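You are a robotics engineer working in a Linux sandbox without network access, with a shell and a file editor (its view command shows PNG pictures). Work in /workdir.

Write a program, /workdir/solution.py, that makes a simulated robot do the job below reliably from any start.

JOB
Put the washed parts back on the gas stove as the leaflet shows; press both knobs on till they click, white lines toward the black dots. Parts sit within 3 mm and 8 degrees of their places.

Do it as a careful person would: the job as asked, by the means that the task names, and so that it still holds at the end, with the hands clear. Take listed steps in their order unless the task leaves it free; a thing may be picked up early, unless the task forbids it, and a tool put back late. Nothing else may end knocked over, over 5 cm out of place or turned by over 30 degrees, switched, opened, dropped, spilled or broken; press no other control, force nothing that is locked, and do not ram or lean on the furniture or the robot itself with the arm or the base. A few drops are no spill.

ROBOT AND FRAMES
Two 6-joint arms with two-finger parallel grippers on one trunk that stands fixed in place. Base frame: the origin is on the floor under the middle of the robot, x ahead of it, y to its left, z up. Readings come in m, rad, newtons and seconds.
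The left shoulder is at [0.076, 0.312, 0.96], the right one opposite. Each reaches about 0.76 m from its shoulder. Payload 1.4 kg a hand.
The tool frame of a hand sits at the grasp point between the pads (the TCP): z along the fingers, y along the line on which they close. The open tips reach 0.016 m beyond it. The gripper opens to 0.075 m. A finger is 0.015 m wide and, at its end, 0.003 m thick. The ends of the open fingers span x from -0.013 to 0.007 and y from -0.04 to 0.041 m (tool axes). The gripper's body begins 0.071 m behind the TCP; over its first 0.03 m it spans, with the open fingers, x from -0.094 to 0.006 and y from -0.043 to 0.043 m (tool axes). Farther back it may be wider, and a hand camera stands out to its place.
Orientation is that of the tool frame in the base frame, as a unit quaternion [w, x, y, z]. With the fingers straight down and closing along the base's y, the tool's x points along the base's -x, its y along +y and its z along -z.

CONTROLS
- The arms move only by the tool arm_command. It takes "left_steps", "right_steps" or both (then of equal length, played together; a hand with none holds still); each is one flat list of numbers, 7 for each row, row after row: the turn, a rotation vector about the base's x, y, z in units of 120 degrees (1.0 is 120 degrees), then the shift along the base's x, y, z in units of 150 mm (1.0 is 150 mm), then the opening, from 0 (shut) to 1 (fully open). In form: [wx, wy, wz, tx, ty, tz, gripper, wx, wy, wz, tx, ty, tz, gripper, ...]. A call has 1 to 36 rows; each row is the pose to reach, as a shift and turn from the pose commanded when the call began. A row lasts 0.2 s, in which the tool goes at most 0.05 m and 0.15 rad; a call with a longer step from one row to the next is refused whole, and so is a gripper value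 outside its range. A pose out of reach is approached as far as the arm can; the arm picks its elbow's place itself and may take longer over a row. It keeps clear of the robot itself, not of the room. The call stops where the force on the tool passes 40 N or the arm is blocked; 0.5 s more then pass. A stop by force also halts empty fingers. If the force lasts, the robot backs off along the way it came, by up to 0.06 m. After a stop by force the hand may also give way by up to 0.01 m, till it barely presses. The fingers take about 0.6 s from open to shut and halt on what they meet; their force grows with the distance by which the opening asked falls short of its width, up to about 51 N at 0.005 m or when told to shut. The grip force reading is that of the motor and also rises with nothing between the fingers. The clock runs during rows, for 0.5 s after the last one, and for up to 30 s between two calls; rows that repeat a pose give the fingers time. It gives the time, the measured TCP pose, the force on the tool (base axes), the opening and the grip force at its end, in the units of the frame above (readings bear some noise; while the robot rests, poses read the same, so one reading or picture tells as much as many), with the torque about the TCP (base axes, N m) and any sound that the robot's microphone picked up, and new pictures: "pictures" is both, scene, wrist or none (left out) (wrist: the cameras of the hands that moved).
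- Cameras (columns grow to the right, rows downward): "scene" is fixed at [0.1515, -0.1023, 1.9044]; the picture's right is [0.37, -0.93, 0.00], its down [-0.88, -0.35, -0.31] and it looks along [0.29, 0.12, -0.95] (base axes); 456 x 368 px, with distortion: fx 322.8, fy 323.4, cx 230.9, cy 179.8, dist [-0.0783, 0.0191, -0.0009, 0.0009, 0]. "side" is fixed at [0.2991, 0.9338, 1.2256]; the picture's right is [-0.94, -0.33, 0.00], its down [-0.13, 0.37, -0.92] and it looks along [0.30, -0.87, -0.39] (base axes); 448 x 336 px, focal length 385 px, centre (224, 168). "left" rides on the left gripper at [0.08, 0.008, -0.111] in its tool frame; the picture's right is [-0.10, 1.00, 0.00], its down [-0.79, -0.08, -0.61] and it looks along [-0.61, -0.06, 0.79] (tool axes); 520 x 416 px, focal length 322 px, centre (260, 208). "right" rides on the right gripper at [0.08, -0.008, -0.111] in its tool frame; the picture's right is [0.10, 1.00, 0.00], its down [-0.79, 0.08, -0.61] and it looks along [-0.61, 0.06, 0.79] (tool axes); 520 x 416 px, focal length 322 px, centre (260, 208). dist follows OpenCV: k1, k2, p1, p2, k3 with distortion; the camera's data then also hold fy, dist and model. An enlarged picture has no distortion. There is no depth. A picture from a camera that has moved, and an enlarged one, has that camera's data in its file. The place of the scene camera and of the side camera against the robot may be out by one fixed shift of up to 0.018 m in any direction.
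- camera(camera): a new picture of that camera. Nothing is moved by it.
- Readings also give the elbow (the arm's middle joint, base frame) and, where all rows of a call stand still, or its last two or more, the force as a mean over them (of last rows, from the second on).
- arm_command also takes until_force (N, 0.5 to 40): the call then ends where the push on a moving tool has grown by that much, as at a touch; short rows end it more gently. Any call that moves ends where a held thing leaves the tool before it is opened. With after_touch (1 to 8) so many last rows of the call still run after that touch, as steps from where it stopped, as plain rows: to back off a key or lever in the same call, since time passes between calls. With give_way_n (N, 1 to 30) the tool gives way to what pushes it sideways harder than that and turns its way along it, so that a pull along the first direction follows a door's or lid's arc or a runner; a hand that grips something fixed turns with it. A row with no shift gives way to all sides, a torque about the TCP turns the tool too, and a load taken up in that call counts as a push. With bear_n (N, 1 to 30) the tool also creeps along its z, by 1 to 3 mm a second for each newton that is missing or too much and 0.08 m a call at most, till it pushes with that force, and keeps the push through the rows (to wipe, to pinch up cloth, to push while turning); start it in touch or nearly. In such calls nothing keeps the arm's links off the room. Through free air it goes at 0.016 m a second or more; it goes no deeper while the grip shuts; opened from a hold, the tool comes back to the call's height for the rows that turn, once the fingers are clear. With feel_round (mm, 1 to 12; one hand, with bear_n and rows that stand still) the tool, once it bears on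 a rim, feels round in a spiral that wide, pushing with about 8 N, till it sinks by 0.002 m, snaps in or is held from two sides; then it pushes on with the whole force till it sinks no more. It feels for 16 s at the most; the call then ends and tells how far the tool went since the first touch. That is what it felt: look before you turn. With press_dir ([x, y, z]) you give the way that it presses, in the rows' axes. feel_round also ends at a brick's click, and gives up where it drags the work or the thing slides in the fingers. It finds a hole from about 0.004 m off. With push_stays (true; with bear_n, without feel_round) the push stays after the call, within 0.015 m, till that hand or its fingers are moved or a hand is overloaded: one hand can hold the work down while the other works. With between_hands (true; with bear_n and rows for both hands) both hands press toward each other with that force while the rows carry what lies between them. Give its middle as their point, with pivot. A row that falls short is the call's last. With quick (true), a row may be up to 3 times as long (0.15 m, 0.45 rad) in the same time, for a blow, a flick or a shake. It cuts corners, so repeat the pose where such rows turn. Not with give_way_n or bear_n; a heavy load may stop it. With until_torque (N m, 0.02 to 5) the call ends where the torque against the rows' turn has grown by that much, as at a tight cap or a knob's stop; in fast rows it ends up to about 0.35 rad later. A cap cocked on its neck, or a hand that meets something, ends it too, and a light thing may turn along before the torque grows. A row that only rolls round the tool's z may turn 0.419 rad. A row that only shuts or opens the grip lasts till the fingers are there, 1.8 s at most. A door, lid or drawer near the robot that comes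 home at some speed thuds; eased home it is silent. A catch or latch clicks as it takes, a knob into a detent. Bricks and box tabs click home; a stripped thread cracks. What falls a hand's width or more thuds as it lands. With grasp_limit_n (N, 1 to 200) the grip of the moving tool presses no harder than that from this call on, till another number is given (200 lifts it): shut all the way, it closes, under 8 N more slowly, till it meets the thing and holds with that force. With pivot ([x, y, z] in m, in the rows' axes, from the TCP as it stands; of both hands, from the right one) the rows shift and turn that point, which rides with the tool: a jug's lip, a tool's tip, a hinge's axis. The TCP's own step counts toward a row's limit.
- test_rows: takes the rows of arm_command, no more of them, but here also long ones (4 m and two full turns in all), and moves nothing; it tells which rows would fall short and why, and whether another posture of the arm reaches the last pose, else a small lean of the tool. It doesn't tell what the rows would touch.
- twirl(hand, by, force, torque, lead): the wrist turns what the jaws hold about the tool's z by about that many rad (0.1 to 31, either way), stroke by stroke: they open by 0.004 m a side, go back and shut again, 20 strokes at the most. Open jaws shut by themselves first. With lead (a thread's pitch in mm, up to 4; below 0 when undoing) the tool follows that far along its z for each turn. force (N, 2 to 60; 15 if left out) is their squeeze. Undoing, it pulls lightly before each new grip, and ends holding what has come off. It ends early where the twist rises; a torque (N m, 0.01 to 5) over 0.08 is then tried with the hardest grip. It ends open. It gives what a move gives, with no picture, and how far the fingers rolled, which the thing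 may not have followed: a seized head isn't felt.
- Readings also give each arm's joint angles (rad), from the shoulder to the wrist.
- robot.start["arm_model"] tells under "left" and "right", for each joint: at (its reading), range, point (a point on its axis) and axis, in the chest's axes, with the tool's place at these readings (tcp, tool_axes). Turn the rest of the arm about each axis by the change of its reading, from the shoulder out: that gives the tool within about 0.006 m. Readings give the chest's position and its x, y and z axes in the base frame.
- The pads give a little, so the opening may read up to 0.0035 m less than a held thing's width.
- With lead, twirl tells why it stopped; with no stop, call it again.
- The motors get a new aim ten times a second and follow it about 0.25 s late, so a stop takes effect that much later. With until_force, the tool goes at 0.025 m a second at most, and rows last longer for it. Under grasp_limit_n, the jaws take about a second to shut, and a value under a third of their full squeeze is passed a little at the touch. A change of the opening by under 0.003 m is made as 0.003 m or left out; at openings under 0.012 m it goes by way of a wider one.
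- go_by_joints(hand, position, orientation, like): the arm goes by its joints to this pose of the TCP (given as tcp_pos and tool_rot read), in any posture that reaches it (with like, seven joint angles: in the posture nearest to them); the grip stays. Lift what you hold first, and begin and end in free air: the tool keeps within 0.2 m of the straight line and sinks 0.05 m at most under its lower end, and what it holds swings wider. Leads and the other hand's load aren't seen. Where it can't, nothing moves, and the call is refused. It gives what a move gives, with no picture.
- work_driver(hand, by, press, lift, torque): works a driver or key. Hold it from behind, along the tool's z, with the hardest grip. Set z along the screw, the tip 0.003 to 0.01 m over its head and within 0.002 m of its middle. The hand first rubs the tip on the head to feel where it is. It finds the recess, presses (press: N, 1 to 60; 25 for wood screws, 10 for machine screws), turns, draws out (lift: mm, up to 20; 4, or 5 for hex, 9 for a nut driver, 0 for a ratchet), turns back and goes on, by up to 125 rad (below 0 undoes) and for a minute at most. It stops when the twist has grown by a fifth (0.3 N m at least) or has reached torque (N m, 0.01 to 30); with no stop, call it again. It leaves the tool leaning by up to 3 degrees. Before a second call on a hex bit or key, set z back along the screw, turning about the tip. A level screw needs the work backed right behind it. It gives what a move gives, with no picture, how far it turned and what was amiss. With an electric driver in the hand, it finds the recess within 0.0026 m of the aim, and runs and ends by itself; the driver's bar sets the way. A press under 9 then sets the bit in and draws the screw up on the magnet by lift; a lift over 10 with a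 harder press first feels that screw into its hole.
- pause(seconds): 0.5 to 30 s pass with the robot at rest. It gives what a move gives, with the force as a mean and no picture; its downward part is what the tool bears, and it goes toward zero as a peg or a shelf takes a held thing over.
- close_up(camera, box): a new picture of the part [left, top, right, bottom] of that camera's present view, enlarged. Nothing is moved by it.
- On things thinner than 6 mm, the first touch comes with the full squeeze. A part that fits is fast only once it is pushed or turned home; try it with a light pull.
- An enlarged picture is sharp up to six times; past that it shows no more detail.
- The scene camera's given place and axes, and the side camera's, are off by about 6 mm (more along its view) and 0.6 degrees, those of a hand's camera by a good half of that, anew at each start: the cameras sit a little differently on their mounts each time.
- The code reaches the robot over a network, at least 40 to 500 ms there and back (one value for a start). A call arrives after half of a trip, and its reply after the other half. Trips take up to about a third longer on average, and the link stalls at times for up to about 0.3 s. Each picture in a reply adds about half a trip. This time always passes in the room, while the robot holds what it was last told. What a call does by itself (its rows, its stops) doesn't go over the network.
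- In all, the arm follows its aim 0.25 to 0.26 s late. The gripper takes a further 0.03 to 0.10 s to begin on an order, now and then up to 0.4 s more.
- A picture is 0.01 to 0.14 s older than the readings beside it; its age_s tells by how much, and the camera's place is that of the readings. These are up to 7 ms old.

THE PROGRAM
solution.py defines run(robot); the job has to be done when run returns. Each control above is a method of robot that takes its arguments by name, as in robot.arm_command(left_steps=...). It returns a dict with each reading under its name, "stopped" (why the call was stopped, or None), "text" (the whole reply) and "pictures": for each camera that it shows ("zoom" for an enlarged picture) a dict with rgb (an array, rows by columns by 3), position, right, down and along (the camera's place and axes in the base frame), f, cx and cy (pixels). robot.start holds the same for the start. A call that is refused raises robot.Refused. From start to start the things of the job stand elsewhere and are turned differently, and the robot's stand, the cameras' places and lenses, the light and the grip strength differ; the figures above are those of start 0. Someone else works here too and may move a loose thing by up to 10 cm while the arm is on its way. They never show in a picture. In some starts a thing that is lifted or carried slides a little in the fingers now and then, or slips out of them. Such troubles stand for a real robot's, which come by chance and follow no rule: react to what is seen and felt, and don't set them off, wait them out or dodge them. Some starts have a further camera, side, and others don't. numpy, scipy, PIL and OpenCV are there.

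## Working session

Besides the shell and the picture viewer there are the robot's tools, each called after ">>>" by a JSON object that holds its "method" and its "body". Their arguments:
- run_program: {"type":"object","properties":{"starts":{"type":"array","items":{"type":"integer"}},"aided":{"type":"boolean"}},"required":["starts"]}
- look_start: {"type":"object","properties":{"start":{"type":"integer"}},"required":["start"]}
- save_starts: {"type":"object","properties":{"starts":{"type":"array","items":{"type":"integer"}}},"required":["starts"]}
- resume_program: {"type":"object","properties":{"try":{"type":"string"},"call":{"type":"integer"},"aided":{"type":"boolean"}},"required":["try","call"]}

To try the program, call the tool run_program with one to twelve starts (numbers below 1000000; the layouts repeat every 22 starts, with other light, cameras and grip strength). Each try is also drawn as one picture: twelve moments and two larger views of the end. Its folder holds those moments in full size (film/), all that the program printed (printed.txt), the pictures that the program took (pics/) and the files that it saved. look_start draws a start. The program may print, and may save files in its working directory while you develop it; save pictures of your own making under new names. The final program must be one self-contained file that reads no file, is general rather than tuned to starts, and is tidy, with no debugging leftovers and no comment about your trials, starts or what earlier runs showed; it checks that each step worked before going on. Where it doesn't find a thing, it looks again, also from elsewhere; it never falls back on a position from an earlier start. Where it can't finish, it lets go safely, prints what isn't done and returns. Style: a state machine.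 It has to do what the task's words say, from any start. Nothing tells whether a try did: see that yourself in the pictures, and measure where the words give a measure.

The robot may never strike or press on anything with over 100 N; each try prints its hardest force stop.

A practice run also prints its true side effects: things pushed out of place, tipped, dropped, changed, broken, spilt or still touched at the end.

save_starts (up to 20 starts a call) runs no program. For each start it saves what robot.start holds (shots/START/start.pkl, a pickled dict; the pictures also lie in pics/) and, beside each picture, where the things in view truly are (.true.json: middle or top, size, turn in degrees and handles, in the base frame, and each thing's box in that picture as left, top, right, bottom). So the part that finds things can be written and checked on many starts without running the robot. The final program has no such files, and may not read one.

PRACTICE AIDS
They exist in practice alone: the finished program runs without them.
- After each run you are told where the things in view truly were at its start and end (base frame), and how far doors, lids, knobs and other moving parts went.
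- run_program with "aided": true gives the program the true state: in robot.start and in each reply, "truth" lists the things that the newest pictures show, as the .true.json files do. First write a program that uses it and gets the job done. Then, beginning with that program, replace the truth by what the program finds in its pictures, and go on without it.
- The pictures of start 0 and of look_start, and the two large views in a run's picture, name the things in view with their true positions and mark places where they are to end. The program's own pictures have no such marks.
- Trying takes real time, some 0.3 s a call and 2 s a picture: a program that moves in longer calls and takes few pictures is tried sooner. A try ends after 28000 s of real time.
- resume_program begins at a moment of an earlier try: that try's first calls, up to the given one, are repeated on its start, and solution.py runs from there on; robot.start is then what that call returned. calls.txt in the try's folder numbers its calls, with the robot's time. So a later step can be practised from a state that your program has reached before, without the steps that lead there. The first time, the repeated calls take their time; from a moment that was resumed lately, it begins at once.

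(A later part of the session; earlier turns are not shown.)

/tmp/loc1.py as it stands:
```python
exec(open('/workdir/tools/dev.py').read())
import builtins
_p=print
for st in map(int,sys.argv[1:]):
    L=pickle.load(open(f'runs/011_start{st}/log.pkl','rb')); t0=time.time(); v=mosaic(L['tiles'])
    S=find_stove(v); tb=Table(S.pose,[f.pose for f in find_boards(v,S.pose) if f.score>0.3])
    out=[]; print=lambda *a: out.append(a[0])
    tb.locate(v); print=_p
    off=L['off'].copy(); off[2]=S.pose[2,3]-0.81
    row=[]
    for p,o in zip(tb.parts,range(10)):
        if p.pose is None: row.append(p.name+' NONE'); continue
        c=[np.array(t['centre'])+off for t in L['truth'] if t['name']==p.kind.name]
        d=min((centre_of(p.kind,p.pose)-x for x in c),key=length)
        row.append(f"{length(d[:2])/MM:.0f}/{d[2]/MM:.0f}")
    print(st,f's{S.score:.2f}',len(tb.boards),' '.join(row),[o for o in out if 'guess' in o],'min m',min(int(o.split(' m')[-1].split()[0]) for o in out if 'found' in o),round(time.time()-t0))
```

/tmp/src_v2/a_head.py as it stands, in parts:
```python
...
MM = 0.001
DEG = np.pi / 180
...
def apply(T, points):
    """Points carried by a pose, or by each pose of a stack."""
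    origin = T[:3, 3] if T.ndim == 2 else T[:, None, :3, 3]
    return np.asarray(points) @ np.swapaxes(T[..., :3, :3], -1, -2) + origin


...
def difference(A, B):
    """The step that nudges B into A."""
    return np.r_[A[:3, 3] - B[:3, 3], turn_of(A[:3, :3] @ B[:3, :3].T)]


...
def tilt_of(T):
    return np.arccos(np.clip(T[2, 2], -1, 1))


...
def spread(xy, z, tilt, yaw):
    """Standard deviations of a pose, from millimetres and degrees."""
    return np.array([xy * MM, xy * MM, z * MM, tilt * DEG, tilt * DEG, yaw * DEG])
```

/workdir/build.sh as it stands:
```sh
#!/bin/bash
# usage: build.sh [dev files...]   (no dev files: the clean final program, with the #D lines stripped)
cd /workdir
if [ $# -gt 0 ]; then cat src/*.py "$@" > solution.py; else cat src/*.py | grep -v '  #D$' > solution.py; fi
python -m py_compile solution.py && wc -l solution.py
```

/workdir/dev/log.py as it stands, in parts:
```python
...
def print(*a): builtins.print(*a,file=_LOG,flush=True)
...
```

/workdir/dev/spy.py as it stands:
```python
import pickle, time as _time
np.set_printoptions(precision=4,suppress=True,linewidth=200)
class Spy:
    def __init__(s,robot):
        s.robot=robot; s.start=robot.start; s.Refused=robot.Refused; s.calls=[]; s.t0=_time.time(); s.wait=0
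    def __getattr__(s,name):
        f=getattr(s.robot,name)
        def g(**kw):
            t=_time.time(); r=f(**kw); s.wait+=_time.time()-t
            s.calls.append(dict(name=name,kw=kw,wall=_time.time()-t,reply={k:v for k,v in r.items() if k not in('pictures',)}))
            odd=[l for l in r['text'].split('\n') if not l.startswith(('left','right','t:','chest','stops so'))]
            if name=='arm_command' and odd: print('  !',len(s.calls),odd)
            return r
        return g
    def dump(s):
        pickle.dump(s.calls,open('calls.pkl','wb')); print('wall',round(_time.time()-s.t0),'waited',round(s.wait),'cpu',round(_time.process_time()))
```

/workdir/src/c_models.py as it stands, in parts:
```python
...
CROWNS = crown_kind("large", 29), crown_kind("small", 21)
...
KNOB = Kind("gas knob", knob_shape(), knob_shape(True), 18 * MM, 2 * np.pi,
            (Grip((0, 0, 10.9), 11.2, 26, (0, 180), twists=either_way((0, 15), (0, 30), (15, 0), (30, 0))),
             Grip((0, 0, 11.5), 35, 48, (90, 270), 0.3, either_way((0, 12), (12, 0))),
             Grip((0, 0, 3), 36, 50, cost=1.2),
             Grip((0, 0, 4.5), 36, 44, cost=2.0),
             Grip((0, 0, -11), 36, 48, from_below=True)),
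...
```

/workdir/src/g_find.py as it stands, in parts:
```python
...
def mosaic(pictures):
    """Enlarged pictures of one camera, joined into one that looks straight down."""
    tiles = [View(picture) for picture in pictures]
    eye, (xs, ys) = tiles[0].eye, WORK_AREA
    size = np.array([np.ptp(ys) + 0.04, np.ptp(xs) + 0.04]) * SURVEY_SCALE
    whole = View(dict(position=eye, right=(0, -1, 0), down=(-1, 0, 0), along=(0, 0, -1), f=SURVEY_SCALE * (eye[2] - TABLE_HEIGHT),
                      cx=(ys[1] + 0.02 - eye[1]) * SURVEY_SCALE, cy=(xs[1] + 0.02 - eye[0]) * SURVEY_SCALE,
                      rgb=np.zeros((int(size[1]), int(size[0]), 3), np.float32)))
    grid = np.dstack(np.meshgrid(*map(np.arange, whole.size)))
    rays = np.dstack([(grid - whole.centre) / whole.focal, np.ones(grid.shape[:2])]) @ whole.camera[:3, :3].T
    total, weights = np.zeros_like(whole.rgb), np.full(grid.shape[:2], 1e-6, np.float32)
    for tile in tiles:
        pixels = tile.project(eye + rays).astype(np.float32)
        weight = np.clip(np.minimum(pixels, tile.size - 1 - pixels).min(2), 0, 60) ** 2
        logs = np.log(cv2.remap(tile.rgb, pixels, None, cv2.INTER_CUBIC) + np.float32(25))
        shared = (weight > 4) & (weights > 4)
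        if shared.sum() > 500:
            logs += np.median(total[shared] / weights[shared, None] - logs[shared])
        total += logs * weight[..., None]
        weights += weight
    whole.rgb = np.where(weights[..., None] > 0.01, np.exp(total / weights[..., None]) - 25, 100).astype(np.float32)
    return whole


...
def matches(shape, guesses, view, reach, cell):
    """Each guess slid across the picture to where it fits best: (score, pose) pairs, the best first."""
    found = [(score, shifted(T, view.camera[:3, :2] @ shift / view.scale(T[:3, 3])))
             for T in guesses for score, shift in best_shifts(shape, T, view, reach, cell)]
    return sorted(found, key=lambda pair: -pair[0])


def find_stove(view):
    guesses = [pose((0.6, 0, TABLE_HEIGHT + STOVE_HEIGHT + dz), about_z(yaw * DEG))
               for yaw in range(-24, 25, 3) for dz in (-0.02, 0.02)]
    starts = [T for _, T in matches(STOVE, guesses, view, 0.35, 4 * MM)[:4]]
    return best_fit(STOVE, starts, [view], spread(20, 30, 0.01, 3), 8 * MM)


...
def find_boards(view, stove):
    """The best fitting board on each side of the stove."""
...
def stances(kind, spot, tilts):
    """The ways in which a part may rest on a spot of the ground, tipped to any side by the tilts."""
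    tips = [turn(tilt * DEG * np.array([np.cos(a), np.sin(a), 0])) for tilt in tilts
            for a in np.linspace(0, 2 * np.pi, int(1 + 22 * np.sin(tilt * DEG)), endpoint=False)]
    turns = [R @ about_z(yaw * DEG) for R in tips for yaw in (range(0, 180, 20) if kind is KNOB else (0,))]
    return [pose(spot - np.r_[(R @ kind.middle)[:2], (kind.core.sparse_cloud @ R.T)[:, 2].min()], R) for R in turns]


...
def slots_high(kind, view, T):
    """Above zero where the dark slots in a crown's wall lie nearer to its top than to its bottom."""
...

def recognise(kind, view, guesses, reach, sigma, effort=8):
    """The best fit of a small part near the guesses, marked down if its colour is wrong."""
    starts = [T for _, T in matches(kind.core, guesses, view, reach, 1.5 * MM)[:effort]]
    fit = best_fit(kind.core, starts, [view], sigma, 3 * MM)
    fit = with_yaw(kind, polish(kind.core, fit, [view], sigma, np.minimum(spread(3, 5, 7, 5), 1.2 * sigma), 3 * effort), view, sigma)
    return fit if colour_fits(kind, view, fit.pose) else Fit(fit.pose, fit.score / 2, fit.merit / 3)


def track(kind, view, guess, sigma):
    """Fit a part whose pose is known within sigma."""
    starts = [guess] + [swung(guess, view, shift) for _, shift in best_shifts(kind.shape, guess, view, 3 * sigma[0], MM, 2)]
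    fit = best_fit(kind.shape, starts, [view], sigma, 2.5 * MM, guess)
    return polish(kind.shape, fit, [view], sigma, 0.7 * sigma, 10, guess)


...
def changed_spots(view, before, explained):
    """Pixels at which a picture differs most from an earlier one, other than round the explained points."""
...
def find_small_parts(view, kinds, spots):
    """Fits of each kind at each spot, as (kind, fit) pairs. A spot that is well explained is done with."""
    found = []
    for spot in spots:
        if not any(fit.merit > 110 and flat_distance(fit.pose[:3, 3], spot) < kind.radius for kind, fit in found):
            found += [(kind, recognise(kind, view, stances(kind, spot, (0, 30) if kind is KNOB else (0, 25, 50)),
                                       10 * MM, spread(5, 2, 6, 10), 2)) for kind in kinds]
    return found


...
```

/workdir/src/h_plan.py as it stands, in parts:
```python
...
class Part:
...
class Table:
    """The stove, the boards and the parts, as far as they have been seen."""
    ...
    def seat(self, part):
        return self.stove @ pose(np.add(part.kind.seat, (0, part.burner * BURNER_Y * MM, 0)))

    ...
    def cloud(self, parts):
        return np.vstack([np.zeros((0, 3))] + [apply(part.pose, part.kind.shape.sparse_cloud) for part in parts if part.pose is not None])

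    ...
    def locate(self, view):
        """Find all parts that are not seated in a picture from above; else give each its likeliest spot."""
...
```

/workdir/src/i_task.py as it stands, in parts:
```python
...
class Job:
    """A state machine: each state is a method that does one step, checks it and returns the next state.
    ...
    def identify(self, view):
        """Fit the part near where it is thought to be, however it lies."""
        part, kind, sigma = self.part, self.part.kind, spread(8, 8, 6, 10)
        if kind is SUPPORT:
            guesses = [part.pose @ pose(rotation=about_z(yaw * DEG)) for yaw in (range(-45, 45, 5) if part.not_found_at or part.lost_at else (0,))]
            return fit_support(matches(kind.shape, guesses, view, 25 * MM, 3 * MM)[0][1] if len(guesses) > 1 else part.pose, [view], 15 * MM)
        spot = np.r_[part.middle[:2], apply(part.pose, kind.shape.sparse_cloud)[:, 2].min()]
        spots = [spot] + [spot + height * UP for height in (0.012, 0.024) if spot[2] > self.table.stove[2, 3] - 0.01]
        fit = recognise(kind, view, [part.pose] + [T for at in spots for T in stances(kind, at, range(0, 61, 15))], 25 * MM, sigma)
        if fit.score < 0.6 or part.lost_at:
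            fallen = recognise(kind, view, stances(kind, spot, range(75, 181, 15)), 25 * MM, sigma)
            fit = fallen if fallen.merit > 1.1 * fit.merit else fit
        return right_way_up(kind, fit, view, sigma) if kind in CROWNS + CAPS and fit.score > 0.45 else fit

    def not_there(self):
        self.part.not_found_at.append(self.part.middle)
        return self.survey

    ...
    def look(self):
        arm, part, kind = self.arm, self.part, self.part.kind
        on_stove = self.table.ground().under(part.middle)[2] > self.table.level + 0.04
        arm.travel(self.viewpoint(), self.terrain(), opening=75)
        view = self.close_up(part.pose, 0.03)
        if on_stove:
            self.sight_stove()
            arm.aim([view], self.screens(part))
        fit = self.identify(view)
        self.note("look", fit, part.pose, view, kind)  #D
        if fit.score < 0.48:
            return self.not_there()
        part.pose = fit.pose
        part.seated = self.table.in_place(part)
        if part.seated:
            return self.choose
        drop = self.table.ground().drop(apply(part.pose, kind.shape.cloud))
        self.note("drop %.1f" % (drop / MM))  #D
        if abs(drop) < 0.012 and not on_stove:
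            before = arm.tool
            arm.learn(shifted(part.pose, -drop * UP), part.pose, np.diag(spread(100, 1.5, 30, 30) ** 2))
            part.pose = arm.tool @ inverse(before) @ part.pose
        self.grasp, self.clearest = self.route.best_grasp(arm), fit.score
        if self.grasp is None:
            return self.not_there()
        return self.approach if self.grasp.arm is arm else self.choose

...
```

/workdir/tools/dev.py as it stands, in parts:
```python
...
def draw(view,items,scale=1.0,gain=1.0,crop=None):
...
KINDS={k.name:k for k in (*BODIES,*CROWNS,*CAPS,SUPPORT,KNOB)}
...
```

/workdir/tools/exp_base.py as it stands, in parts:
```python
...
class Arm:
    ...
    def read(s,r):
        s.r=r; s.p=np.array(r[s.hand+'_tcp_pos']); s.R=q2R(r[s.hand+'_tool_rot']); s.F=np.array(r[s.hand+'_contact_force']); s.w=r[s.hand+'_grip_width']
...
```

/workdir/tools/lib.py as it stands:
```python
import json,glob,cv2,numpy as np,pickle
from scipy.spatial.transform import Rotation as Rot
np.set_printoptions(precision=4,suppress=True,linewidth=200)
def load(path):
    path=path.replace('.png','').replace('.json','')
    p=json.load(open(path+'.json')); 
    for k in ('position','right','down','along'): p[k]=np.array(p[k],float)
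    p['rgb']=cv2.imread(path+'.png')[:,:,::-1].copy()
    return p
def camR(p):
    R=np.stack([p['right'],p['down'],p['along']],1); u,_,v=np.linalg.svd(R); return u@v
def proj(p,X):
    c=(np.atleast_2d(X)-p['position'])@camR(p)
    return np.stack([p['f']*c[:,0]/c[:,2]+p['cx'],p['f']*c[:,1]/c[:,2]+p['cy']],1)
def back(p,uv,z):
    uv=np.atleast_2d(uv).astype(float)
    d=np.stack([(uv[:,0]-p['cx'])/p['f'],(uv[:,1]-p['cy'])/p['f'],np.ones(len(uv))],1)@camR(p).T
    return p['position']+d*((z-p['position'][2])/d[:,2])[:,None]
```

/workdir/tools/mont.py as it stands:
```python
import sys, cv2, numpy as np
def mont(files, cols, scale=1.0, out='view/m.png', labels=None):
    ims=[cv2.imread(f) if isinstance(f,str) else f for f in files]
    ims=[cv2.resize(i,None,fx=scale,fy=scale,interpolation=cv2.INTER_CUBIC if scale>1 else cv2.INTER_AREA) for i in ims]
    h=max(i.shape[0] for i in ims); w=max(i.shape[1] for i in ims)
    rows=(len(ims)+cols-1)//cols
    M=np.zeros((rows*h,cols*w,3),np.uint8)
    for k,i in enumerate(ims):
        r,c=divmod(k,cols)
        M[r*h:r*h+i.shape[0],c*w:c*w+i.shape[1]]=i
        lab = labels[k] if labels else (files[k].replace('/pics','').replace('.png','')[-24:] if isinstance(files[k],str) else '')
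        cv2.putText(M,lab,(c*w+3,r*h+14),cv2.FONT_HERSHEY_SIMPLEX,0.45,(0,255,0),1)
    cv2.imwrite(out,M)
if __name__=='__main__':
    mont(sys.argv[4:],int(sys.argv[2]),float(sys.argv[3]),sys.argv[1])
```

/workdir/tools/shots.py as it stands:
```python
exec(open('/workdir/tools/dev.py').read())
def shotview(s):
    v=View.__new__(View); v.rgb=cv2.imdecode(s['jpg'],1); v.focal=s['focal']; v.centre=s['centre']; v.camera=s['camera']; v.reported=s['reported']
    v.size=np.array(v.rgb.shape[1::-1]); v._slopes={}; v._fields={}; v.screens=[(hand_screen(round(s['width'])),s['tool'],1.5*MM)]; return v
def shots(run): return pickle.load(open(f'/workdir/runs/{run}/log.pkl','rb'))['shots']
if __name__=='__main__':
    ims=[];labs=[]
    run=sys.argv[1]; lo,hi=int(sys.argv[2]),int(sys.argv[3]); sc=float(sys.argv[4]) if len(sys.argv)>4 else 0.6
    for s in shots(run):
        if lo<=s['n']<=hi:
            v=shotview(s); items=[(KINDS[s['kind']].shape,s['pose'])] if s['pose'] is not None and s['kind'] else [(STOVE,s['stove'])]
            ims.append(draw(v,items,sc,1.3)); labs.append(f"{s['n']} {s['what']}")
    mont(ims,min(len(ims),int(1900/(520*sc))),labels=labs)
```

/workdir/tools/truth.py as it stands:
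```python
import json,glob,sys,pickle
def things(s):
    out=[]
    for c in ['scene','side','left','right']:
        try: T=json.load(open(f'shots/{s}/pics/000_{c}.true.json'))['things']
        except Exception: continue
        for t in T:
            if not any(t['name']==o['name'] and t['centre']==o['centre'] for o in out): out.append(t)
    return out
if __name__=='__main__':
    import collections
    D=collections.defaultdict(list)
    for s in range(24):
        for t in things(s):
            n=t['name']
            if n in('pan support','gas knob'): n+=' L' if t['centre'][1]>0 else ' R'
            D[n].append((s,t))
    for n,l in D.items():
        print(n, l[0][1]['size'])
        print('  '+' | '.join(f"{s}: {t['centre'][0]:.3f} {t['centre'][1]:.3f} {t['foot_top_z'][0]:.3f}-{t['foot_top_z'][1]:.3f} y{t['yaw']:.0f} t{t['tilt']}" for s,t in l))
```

```bash
cd /workdir && sed -i 's/10 \* MM, spread(5, 2, 6, 10), 2)) for kind in kinds\]/10 * MM, spread(5, 2, 6, 10), 5 if kind is KNOB else 2)) for kind in kinds]/' src/g_find.py && sed -n 180,240p runs/014_start0/log.txt; ls runs/014_start0/pics | grep zoom.png | sed 's/_zoom.png//' | tr '\n' ' '
```

```text
#195 choose
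== small burner cap of the right burner right t313
#196 look
  #198 look s0.79 m81 [2.2 -3.0 -2.5 -2.6 -1.7 -10.8] tilt1
  #198 drop -2.2
#198 approach g0 lean40 w74.7 F[-8 2 0]
  #200 approach s0.65 m55 [1.0 -0.9 1.5 -0.5 -0.2 0.0] tilt1
#200 grasp
#207 carry g0 lean40 w41.7 F[-1 -0 -3]
  #208 in hand s0.58 m42 [0.0 0.3 1.0 -0.3 -0.6 0.0] tilt2
  ! 209 ['stopped in row 15 (right hand): the held thing left the tool; the commanded pose is now the measured one']
Trouble: stopped in row 15 (right hand): the held thing left the tool; the commanded pose is now the measured one
#209 recover
#210 survey
  #222 found pan support of the left burner s0.64 m596 [106.1 411.0 -61.6 -1.6 5.2 48.4]
  #222 found gas knob of the left burner s0.59 m91 [-59.2 349.0 -55.7 -1.4 1.1 -124.1]
  #222 found small burner cap of the right burner s0.80 m78 [1.0 -90.4 11.6 4.6 -24.6 -8.1]
  #222 found pan support of the right burner s0.72 m845 [92.5 -368.0 -61.4 3.0 3.3 17.8]
  #222 found gas knob of the right burner s0.65 m90 [-88.1 -476.2 -68.7 -0.4 -1.0 -104.7]
#222 choose
== small burner cap of the right burner right t341
#222 look
  #224 look s0.58 m23 [-7.1 0.5 -2.7 -23.9 -7.3 10.6] tilt36
  #224 drop -4.1
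#224 approach g0 lean15 w75.0 F[0 0 1]
  #226 approach s0.26 m-5 [-11.2 5.0 -5.3 0.2 -0.1 0.2] tilt36
#226 survey
  #238 found pan support of the left burner s0.64 m599 [106.2 411.1 -61.7 -1.6 5.1 48.3]
  #238 found gas knob of the left burner s0.58 m90 [-59.2 349.0 -55.7 -1.5 0.8 -124.1]
  #238 found small burner cap of the right burner s0.80 m78 [0.9 -91.9 11.4 -17.1 -20.9 10.1]
  #238 found pan support of the right burner s0.73 m847 [92.5 -368.0 -61.5 3.0 3.2 17.8]
  #238 found gas knob of the right burner s0.64 m88 [-88.1 -476.2 -68.7 -0.3 -0.9 -104.9]
#238 choose
== small burner cap of the right burner right t385
#238 look
  #240 look s0.60 m13 [0.6 3.0 -2.4 29.2 -5.2 -4.2] tilt29
  #240 drop -3.2
#240 approach g0 lean20 w75.0 F[4 0 1]
  #242 approach s0.31 m1 [1.2 -1.0 4.2 -0.6 0.4 -0.4] tilt29
#242 survey
  #254 found pan support of the left burner s0.64 m599 [106.2 411.1 -61.7 -1.7 5.1 48.3]
  #254 found gas knob of the left burner s0.59 m92 [-59.2 349.0 -55.6 -1.6 1.1 -124.3]
  #254 found small burner cap of the right burner s0.80 m78 [0.9 -91.9 11.4 -17.2 -20.8 10.1]
  #254 found pan support of the right burner s0.73 m848 [92.5 -368.0 -61.5 3.0 3.2 17.8]
  #254 found gas knob of the right burner s0.64 m88 [-88.1 -476.2 -68.7 -0.4 -1.0 -104.7]
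#254 choose
== small burner cap of the right burner right t427
#254 look
  #256 look s0.49 m22 [-9.7 -0.1 -1.1 22.0 -20.7 -9.7] tilt41
  #256 drop -4.1
#256 approach g0 lean10 w75.0 F[-9 -3 -2]
  #258 approach s0.42 m13 [3.7 3.3 -2.7 -0.4 -2.5 -0.4] tilt43
#258 grasp
#265 carry g0 lean8 w41.3 F[-5 -2 -2]
  #266 in hand s0.44 m13 [1.7 -2.9 10.2 0.2 -14.1 0.8] tilt57
#266 finish
Not done: the small burner cap of the right burner is not in its place.
Not done: the pan support of the left burner is not in its place.
Not done: the pan support of the right burner is not in its place.
Not done: the gas knob of the left burner is not in its place.
Not done: the gas knob of the right burner is not in its place.
004 005 006 007 009 010 011 012 013 014 015 029 032 040 043 056 060 064 067 076 079 090 095 097 100 107 110 120 125 127 130 137 140 150 155 159 161 168 171 180 184 187 189 198 201 210 220 224 227 230 238 243 244 245 246 247 248 249 250 251 252 253 256 258 260 261 262 263 264 265 266 267 268 269 270 273 275 277 278 279 280 281 282 283 284 285 286 287 290 292 300 
```

```bash
cd /workdir && cat > /tmp/loc4.py <<'E'
exec(open('/workdir/tools/dev.py').read())
groups=[]; last=-5
for f in sorted(glob.glob('runs/014_start0/pics/*_zoom.json')):
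    n=int(os.path.basename(f)[:3]); p=load(f)
    if p['position'][2]>1.6:
        if n-last>2: groups.append([])
        groups[-1].append(p); last=n
print([len(g) for g in groups])
V=[mosaic(g) for g in groups]
S=find_stove(V[0]); tb=Table(S.pose,[f.pose for f in find_boards(V[0],S.pose) if f.score>0.3])
tb.locate(V[0])
for p in tb.parts[:5]: p.seated=True; p.pose=tb.seat(p)
tb.parts[5].pose=None; tb.parts[5].lost_at=[apply(tb.stove,(-0.05,-0.05,0))]
print('second'); t0=time.time()
px=changed_spots(V[1],V[0],np.vstack([tb.first_cloud,tb.cloud(tb.parts[:5])])); print(px)
tb.locate(V[1]); print(time.time()-t0)
V[1].rgb=np.clip(V[1].rgb,0,255)
im=draw(V[1],[(p.kind.shape,p.pose) for p in tb.parts[5:]],1.4,1.2)
for q in px: cv2.circle(im,tuple((q*1.4).astype(int)),20,(0,0,255),2)
cv2.imwrite('view/m.png',im)
E
rm -f view/m.png; python /tmp/loc4.py
```

```text
[11, 11, 11, 11]
  found large burner body of the left burner s0.66 m207 t1 [-91. 487. -49.]
  found pan support of the left burner s0.65 m616 t5 [107. 412. -63.]
  found gas knob of the left burner s0.56 m73 t6 [-59. 348. -55.]
  found large burner cap of the left burner s0.85 m112 t11 [-166.  302.  -49.]
  found small burner crown of the right burner s0.87 m174 t1 [-211.  201.  -70.]
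  found small burner body of the right burner s0.66 m164 t1 [ -71. -279.  -38.]
  found pan support of the right burner s0.75 m876 t4 [  93. -368.  -63.]
  found small burner cap of the right burner s0.92 m87 t22 [ -82. -410.  -48.]
  found large burner crown of the left burner s0.86 m210 t1 [-194. -412.  -59.]
  found gas knob of the right burner s0.58 m49 t31 [ -89. -475.  -61.]
second
[array([741., 238.]), array([958., 351.]), array([755., 397.])]
  found pan support of the left burner s0.64 m606 t5 [107. 412. -63.]
  found gas knob of the left burner s0.53 m71 t5 [-59. 349. -55.]
  found small burner cap of the right burner s0.73 m72 t18 [ -15. -130.    9.]
  found pan support of the right burner s0.74 m869 t4 [  93. -368.  -63.]
  found gas knob of the right burner s0.54 m50 t25 [ -89. -476.  -63.]
29.787675380706787
```

View /workdir/view/m.png

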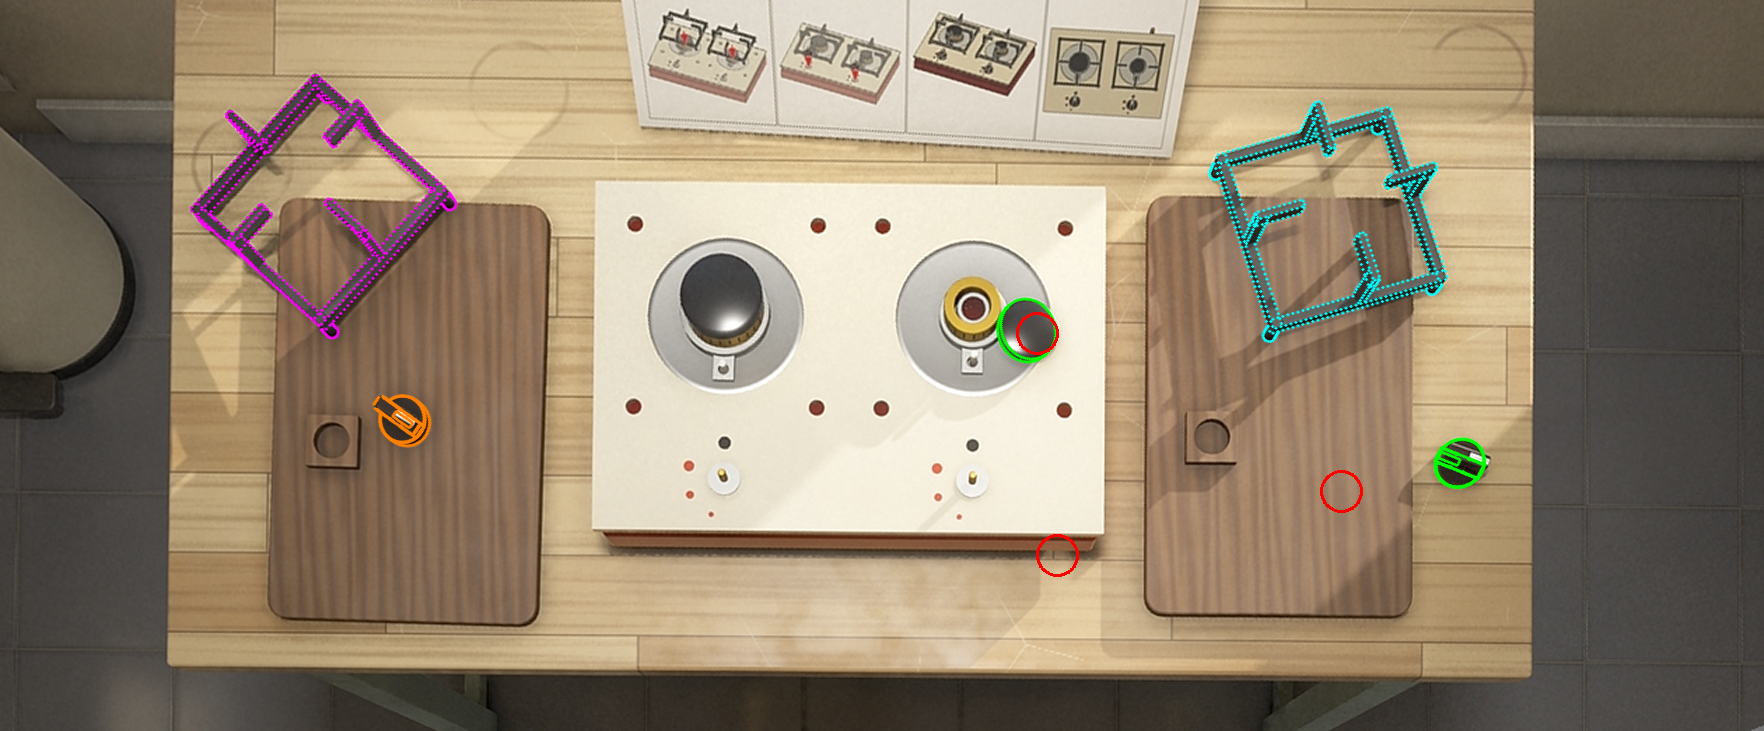

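```bash
cd /workdir && cat > /tmp/id1.py <<'E'
exec(open('/workdir/tools/dev.py').read())
exec(open('/workdir/tools/shots.py').read().split("if __name__")[0].split('\n',1)[1])
ims=[];labs=[]
for run in sys.argv[1:]:
    for s in shots(run):
        if s['what']!='look': continue
        v=shotview(s); k=KINDS[s['kind']]
        j=Job.__new__(Job); j.table=Table(s['stove'],[]); j.part=Part(k,1,s['ref'])
        t0=time.time(); f=j.identify(v); t1=time.time()-t0
        extra=''
        if k in CROWNS: extra=f' slots{slots_high(k,v,f.pose):.2f}'
        print(run[-2:],s['n'],k.name,f's{f.score:.2f} m{f.merit:.0f} t{tilt_of(f.pose)/DEG:.0f}',(difference(f.pose,s['pose'])/spread(1,1,1,1)).round(1),extra,f'{t1:.0f}s')
E
(python /tmp/id1.py 014_start0 014_start4 > /tmp/a.txt 2>&1 &) ; python /tmp/id1.py 014_start10 014_start14; sleep 10; cat /tmp/a.txt
```

```text
10 21 large burner body s0.62 m165 t1 [-0.4  0.1  0.5  0.2 -0.2 -0. ]  1s
10 51 small burner body s0.68 m179 t1 [-0.3  0.1  0.5  0.4 -0.3 -0. ]  1s
10 77 small burner body s0.70 m154 t31 [-0.6 -0.1  0.5 -0.4 -0.2 -0.1]  1s
10 103 large burner crown s0.70 m148 t0 [-0.1  0.1  0.6 -0.7 -1.4  3.5]  slots2.48 1s
10 126 small burner crown s0.76 m134 t0 [-1.2 -1.5  2.3 -0.8  0.1 -3. ]  slots2.28 1s
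10 154 large burner cap s0.67 m76 t1 [-1.6 -2.3  1.5 -0.   0.  -0.9]  0s
10 158 large burner cap s0.70 m82 t1 [-1.2  0.4  2.9 -0.1 -0.   2.3]  0s
10 162 large burner cap s0.66 m71 t1 [-1.5 -2.3  1.4 -0.   0.   0.1]  0s
10 166 large burner cap s0.69 m83 t1 [-1.3  0.4  3.  -0.1 -0.   8.9]  0s
10 170 large burner cap s0.65 m71 t1 [-1.5 -2.2  1.4  0.   0.  -2.2]  0s
10 174 large burner cap s0.69 m83 t1 [-1.3  0.5  2.9  0.1  0.  -1.1]  0s
10 198 small burner cap s0.71 m69 t1 [-3.1  0.1  2.9  0.   0.1  6.7]  0s
10 224 small burner cap s0.94 m105 t0 [-3.1 -0.7  2.5  0.  -0.   6.6]  0s
10 250 pan support s0.52 m350 t5 [-0.2  0.1  0.1 -0.1  0.1 -0.1]  1s
10 277 pan support s0.62 m473 t4 [-0.3  0.2  0.2  0.   0.   0. ]  1s
10 306 gas knob s0.68 m91 t1 [-2.3  0.7  5.5 -2.8 -5.7 -0.5]  1s
10 359 gas knob s0.75 m105 t28 [-2.7  0.3  7.8 -5.3 -2.7 -1.1]  1s
10 380 gas knob s0.67 m94 t1 [-1.5 -0.4  3.   2.9 -2.7  2.4]  3s
14 21 large burner body s0.65 m183 t45 [-0.2 -0.   0.4 -0.1  0.2 -0.3]  1s
14 45 large burner body s0.51 m113 t0 [-0.3  0.3  0.2 -0.3 -0.7 -0. ]  2s
14 78 small burner body s0.72 m192 t1 [-0.2  0.1  0.3  0.3 -0.3 -0.2]  1s
14 107 large burner crown s0.77 m168 t0 [-0.3  0.1  0.4 -0.3 -0.8  7.7]  slots2.02 1s
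14 134 small burner crown s0.77 m139 t1 [-0.3 -0.1  0.3 -0.  -1.   3.2]  slots2.14 1s
14 160 small burner crown s0.83 m154 t0 [ -1.7  -1.    2.2  -0.9   0.6 -85.5]  slots3.08 1s
14 188 large burner cap s0.82 m105 t1 [-1.1  0.3  2.8 -0.1 -0.3 16.9]  0s
14 209 large burner cap s0.88 m127 t0 [-2.3  1.2  1.7  0.  -0.   7.4]  1s
14 236 large burner cap s0.88 m126 t0 [-2.1  1.1  1.6 -0.  -0.   1.6]  1s
14 261 small burner cap s0.81 m73 t14 [  4.4  -1.7  -7.5 -31.2  -7.6  92.2]  1s
14 290 pan support s0.63 m404 t0 [-0.3 -0.   0.2  0.   0.  -0. ]  1s
14 320 pan support s0.64 m494 t5 [-0.2  0.   0.1  0.   0.  -0. ]  0s
14 347 gas knob s0.71 m109 t0 [-1.8  0.4  4.4 -1.  -5.1 -2.1]  1s
14 372 gas knob s0.69 m93 t1 [-1.8 -1.4  3.6  1.1 -3.8  0.5]  3s
14 411 gas knob s0.74 m118 t0 [-0.6  0.1  1.2 -1.7  0.8 -0. ]  1s
t0 22 large burner body s0.69 m209 t0 [-0.4 -0.1  0.5 -0.1 -0.1 -0.2]  1s
t0 51 small burner body s0.68 m178 t1 [-0.4  0.1  0.5  0.4 -0.3 -0.1]  1s
t0 79 large burner crown s0.73 m160 t1 [ -0.3   0.1   1.1   0.2   0.  -15.3]  slots1.89 1s
t0 106 small burner crown s0.77 m134 t0 [-1.4 -2.2  2.4 -0.9 -0.  26.4]  slots2.52 1s
t0 134 large burner cap s0.82 m109 t1 [-1.3  0.2  3.  -0.  -0.   2.2]  0s
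t0 160 large burner cap s0.83 m106 t0 [-2.7  1.4  1.5  0.  -0.   0.9]  1s
t0 198 small burner cap s0.79 m78 t1 [-2.6  0.7  3.3 -0.   0.   0.8]  0s
t0 224 small burner cap s0.17 m5 t89 [  0.9  -2.4   8.7  48.2 -50.6   5.9]  1s
t0 240 small burner cap s0.19 m6 t91 [  5.5   4.    0.6 -19.4 -71.3  29.8]  1s
t0 256 small burner cap s0.17 m5 t92 [ -4.1  -1.1  12.5  13.3 -49.4  24.3]  1s
t4 20 large burner body s0.68 m197 t0 [-0.5 -0.1  0.8  0.1 -0.  -0.1]  1s
t4 47 large burner body s0.65 m152 t10 [-0.3 -0.1  0.1  0.6 -0.1  0.3]  1s
t4 75 small burner body s0.68 m180 t0 [-0.3  0.1  0.5  0.3 -0.2 -0.2]  1s
t4 104 large burner crown s0.67 m129 t17 [-0.   0.1  0.4  1.9 -3.5 -6.8]  slots0.86 1s
t4 132 small burner crown s0.81 m155 t1 [ -0.4  -0.1   1.3   0.1   0.5 -15.4]  slots2.00 1s
t4 157 small burner crown s0.83 m160 t0 [-1.2 -0.6  2.1 -0.6  0.3 -4.8]  slots2.42 1s
t4 183 large burner cap s0.65 m72 t0 [-1.6 -2.1  1.9  0.  -0.   4.6]  0s
t4 210 large burner cap s0.83 m111 t0 [ -2.4  -1.4   1.5   0.1   0.  -23.6]  1s
t4 234 small burner cap s0.69 m61 t1 [-3.3  0.2  2.8 -0.  -0.   0.4]  0s
t4 261 pan support s0.72 m646 t5 [-0.3  0.   0.2  0.   0.1 -0. ]  1s
t4 289 pan support s0.70 m538 t4 [-0.5  0.2  0.3  0.   0.   0. ]  0s
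t4 317 gas knob s0.72 m98 t0 [-2.5  1.   5.8 -1.6 -5.   1.8]  1s
t4 356 gas knob s0.77 m121 t0 [-1.2 -0.   3.  -3.4  2.1 -0.6]  1s
t4 378 gas knob s0.64 m84 t1 [-2.1 -1.2  4.7  1.4 -3.6  0.8]  3s
t4 382 gas knob s0.42 m9 t35 [ -3.4  44.2  42.    4.4 -55.1 163.9]  5s
t4 386 gas knob s0.65 m83 t1 [-2.1 -1.3  4.4  0.9 -3.1  0.6]  3s
t4 390 gas knob s0.45 m14 t35 [  1.4  45.3  42.9   7.  -53.6 158.5]  5s
t4 394 gas knob s0.66 m87 t1 [-1.6 -1.   3.3 -0.5 -2.5 -0.7]  3s
```

```bash
cd /workdir && cat > /tmp/id2.py <<'E'
exec(open('/workdir/tools/dev.py').read())
exec(open('/workdir/tools/shots.py').read().split("if __name__")[0].split('\n',1)[1])
from truth import things
print([ (t['name'],t['tilt'],t['centre'],t['foot_top_z']) for t in things(14) if 'small burner cap' in t['name']])
ims=[]
for run,n in (('014_start14',261),('014_start4',382)):
  for s in shots(run):
    if s['n']==n and s['what']=='look':
        v=shotview(s); k=KINDS[s['kind']]
        j=Job.__new__(Job); j.table=Table(s['stove'],[]); j.part=Part(k,1,s['ref'])
        f=j.identify(v); g=track(k,v,s['pose'],spread(3,3,3,3)); print(f.merit,g.merit,tilt_of(g.pose)/DEG,tilt_of(s['ref'])/DEG)
        ims+=[draw(v,[(k.shape,f.pose)],0.9,1.6),draw(v,[(k.shape,g.pose)],0.9,1.6)]
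mont(ims,4)
E
rm -f view/m.png; python /tmp/id2.py
```

```text
[('small burner cap', 14, [0.402, -0.448, 0.75], [0.735, 0.764])]
72.66006277274978 40.59966166780264 17.630346301190645 33.10786831820386
9.399982849389263 97.48118155055549 0.13929739982356878 4.738073261007944
```

View /workdir/view/m.png

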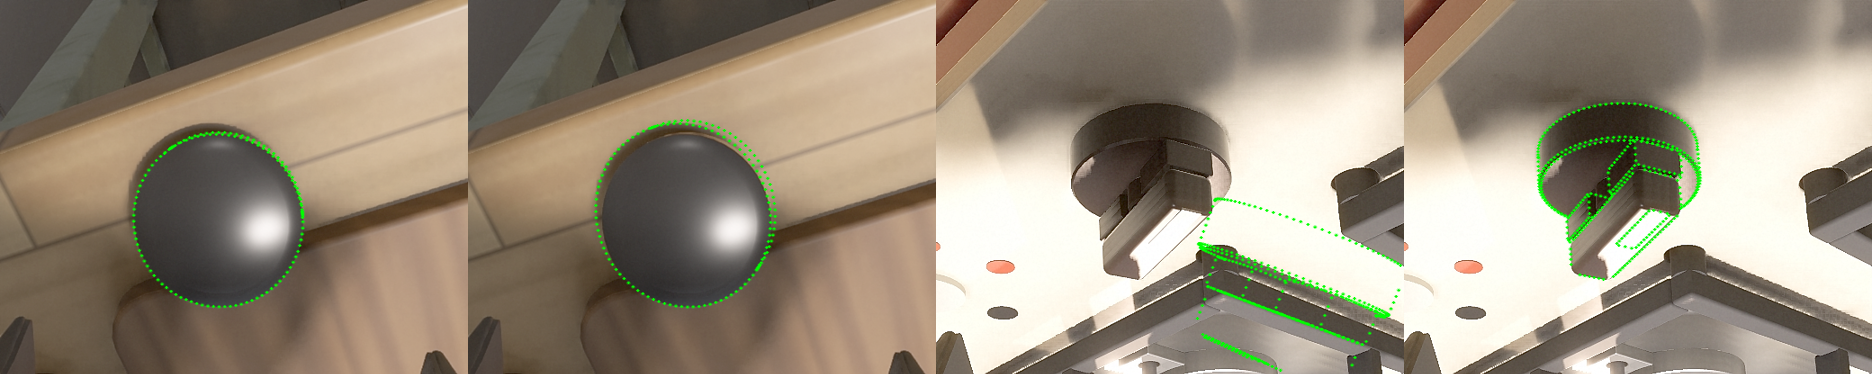

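```bash
cd /workdir && python - <<'E'
p='src/g_find.py'; s=open(p).read()
s=s.replace("""    starts = [T for _, T in matches(kind.core, guesses, view, reach, 1.5 * MM)[:effort]]
    fit = best_fit""","""    starts = [T for _, T in matches(kind.core, guesses, view, reach, 1.5 * MM)[:effort ** 2]]
    fit = best_fit""")
s=s.replace("5 if kind is KNOB else 2)) for kind in kinds]","3 if kind is KNOB else 2)) for kind in kinds]")
s=s.replace("def recognise(kind, view, guesses, reach, sigma, effort=8):","def recognise(kind, view, guesses, reach, sigma, effort=7):")
open(p,'w').write(s)
p='src/i_task.py'; s=open(p).read()
s=s.replace("""        fit = recognise(kind, view, [part.pose] + [T for at in spots for T in stances(kind, at, range(0, 61, 15))], 25 * MM, sigma)
""","""        fit = max((recognise(kind, view, guesses, 25 * MM, sigma) for guesses in
                   ([part.pose], [T for at in spots for T in stances(kind, at, range(0, 61, 15))])), key=lambda fit: fit.merit)
""")
s=s.replace("        if fit.score < 0.48:\n            return self.not_there()","        if fit.score < 0.46 or fit.merit < 30:\n            return self.not_there()")
open(p,'w').write(s)
E
(python /tmp/id1.py 014_start4 > /tmp/a.txt 2>&1 &) ; python /tmp/loc1.py 1 10 4; tail -9 /tmp/a.txt
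```

```text
1 s0.64 2 3/6 1/0 1/1 1/1 3/5 3/-0 2/6 2/-0 9/12 2/1 [] min m 57 41
10 s0.70 2 3/-1 2/2 2/2 2/0 2/1 4/3 3/0 3/1 3/-0 3/-1 [] min m 58 47
4 s0.62 2 2/1 1/3 4/7 2/1 1/4 2/3 2/1 1/2 1/3 1/3 [] min m 66 47
t4 261 pan support s0.72 m646 t5 [-0.3  0.   0.2  0.   0.1 -0. ]  1s
t4 289 pan support s0.70 m538 t4 [-0.5  0.2  0.3  0.   0.   0. ]  1s
t4 317 gas knob s0.72 m98 t0 [-2.5  1.   5.8 -1.6 -5.   1.8]  2s
t4 356 gas knob s0.77 m121 t0 [-1.2 -0.   3.  -3.4  2.1 -0.6]  2s
t4 378 gas knob s0.64 m84 t1 [-2.1 -1.2  4.7  1.4 -3.6  0.8]  4s
t4 382 gas knob s0.73 m98 t0 [-0.7  0.7  0.9 -1.9 -1.3  0.3]  4s
t4 386 gas knob s0.65 m83 t1 [-2.1 -1.3  4.4  0.9 -3.1  0.6]  4s
t4 390 gas knob s0.72 m94 t0 [-0.7  0.7  0.8 -1.9 -1.2  0.4]  4s
t4 394 gas knob s0.66 m87 t1 [-1.6 -1.   3.3 -0.5 -2.5 -0.7]  4s
```

```bash
cd /workdir && ./build.sh dev/spy.py dev/log.py
```

```text
2040 solution.py
```

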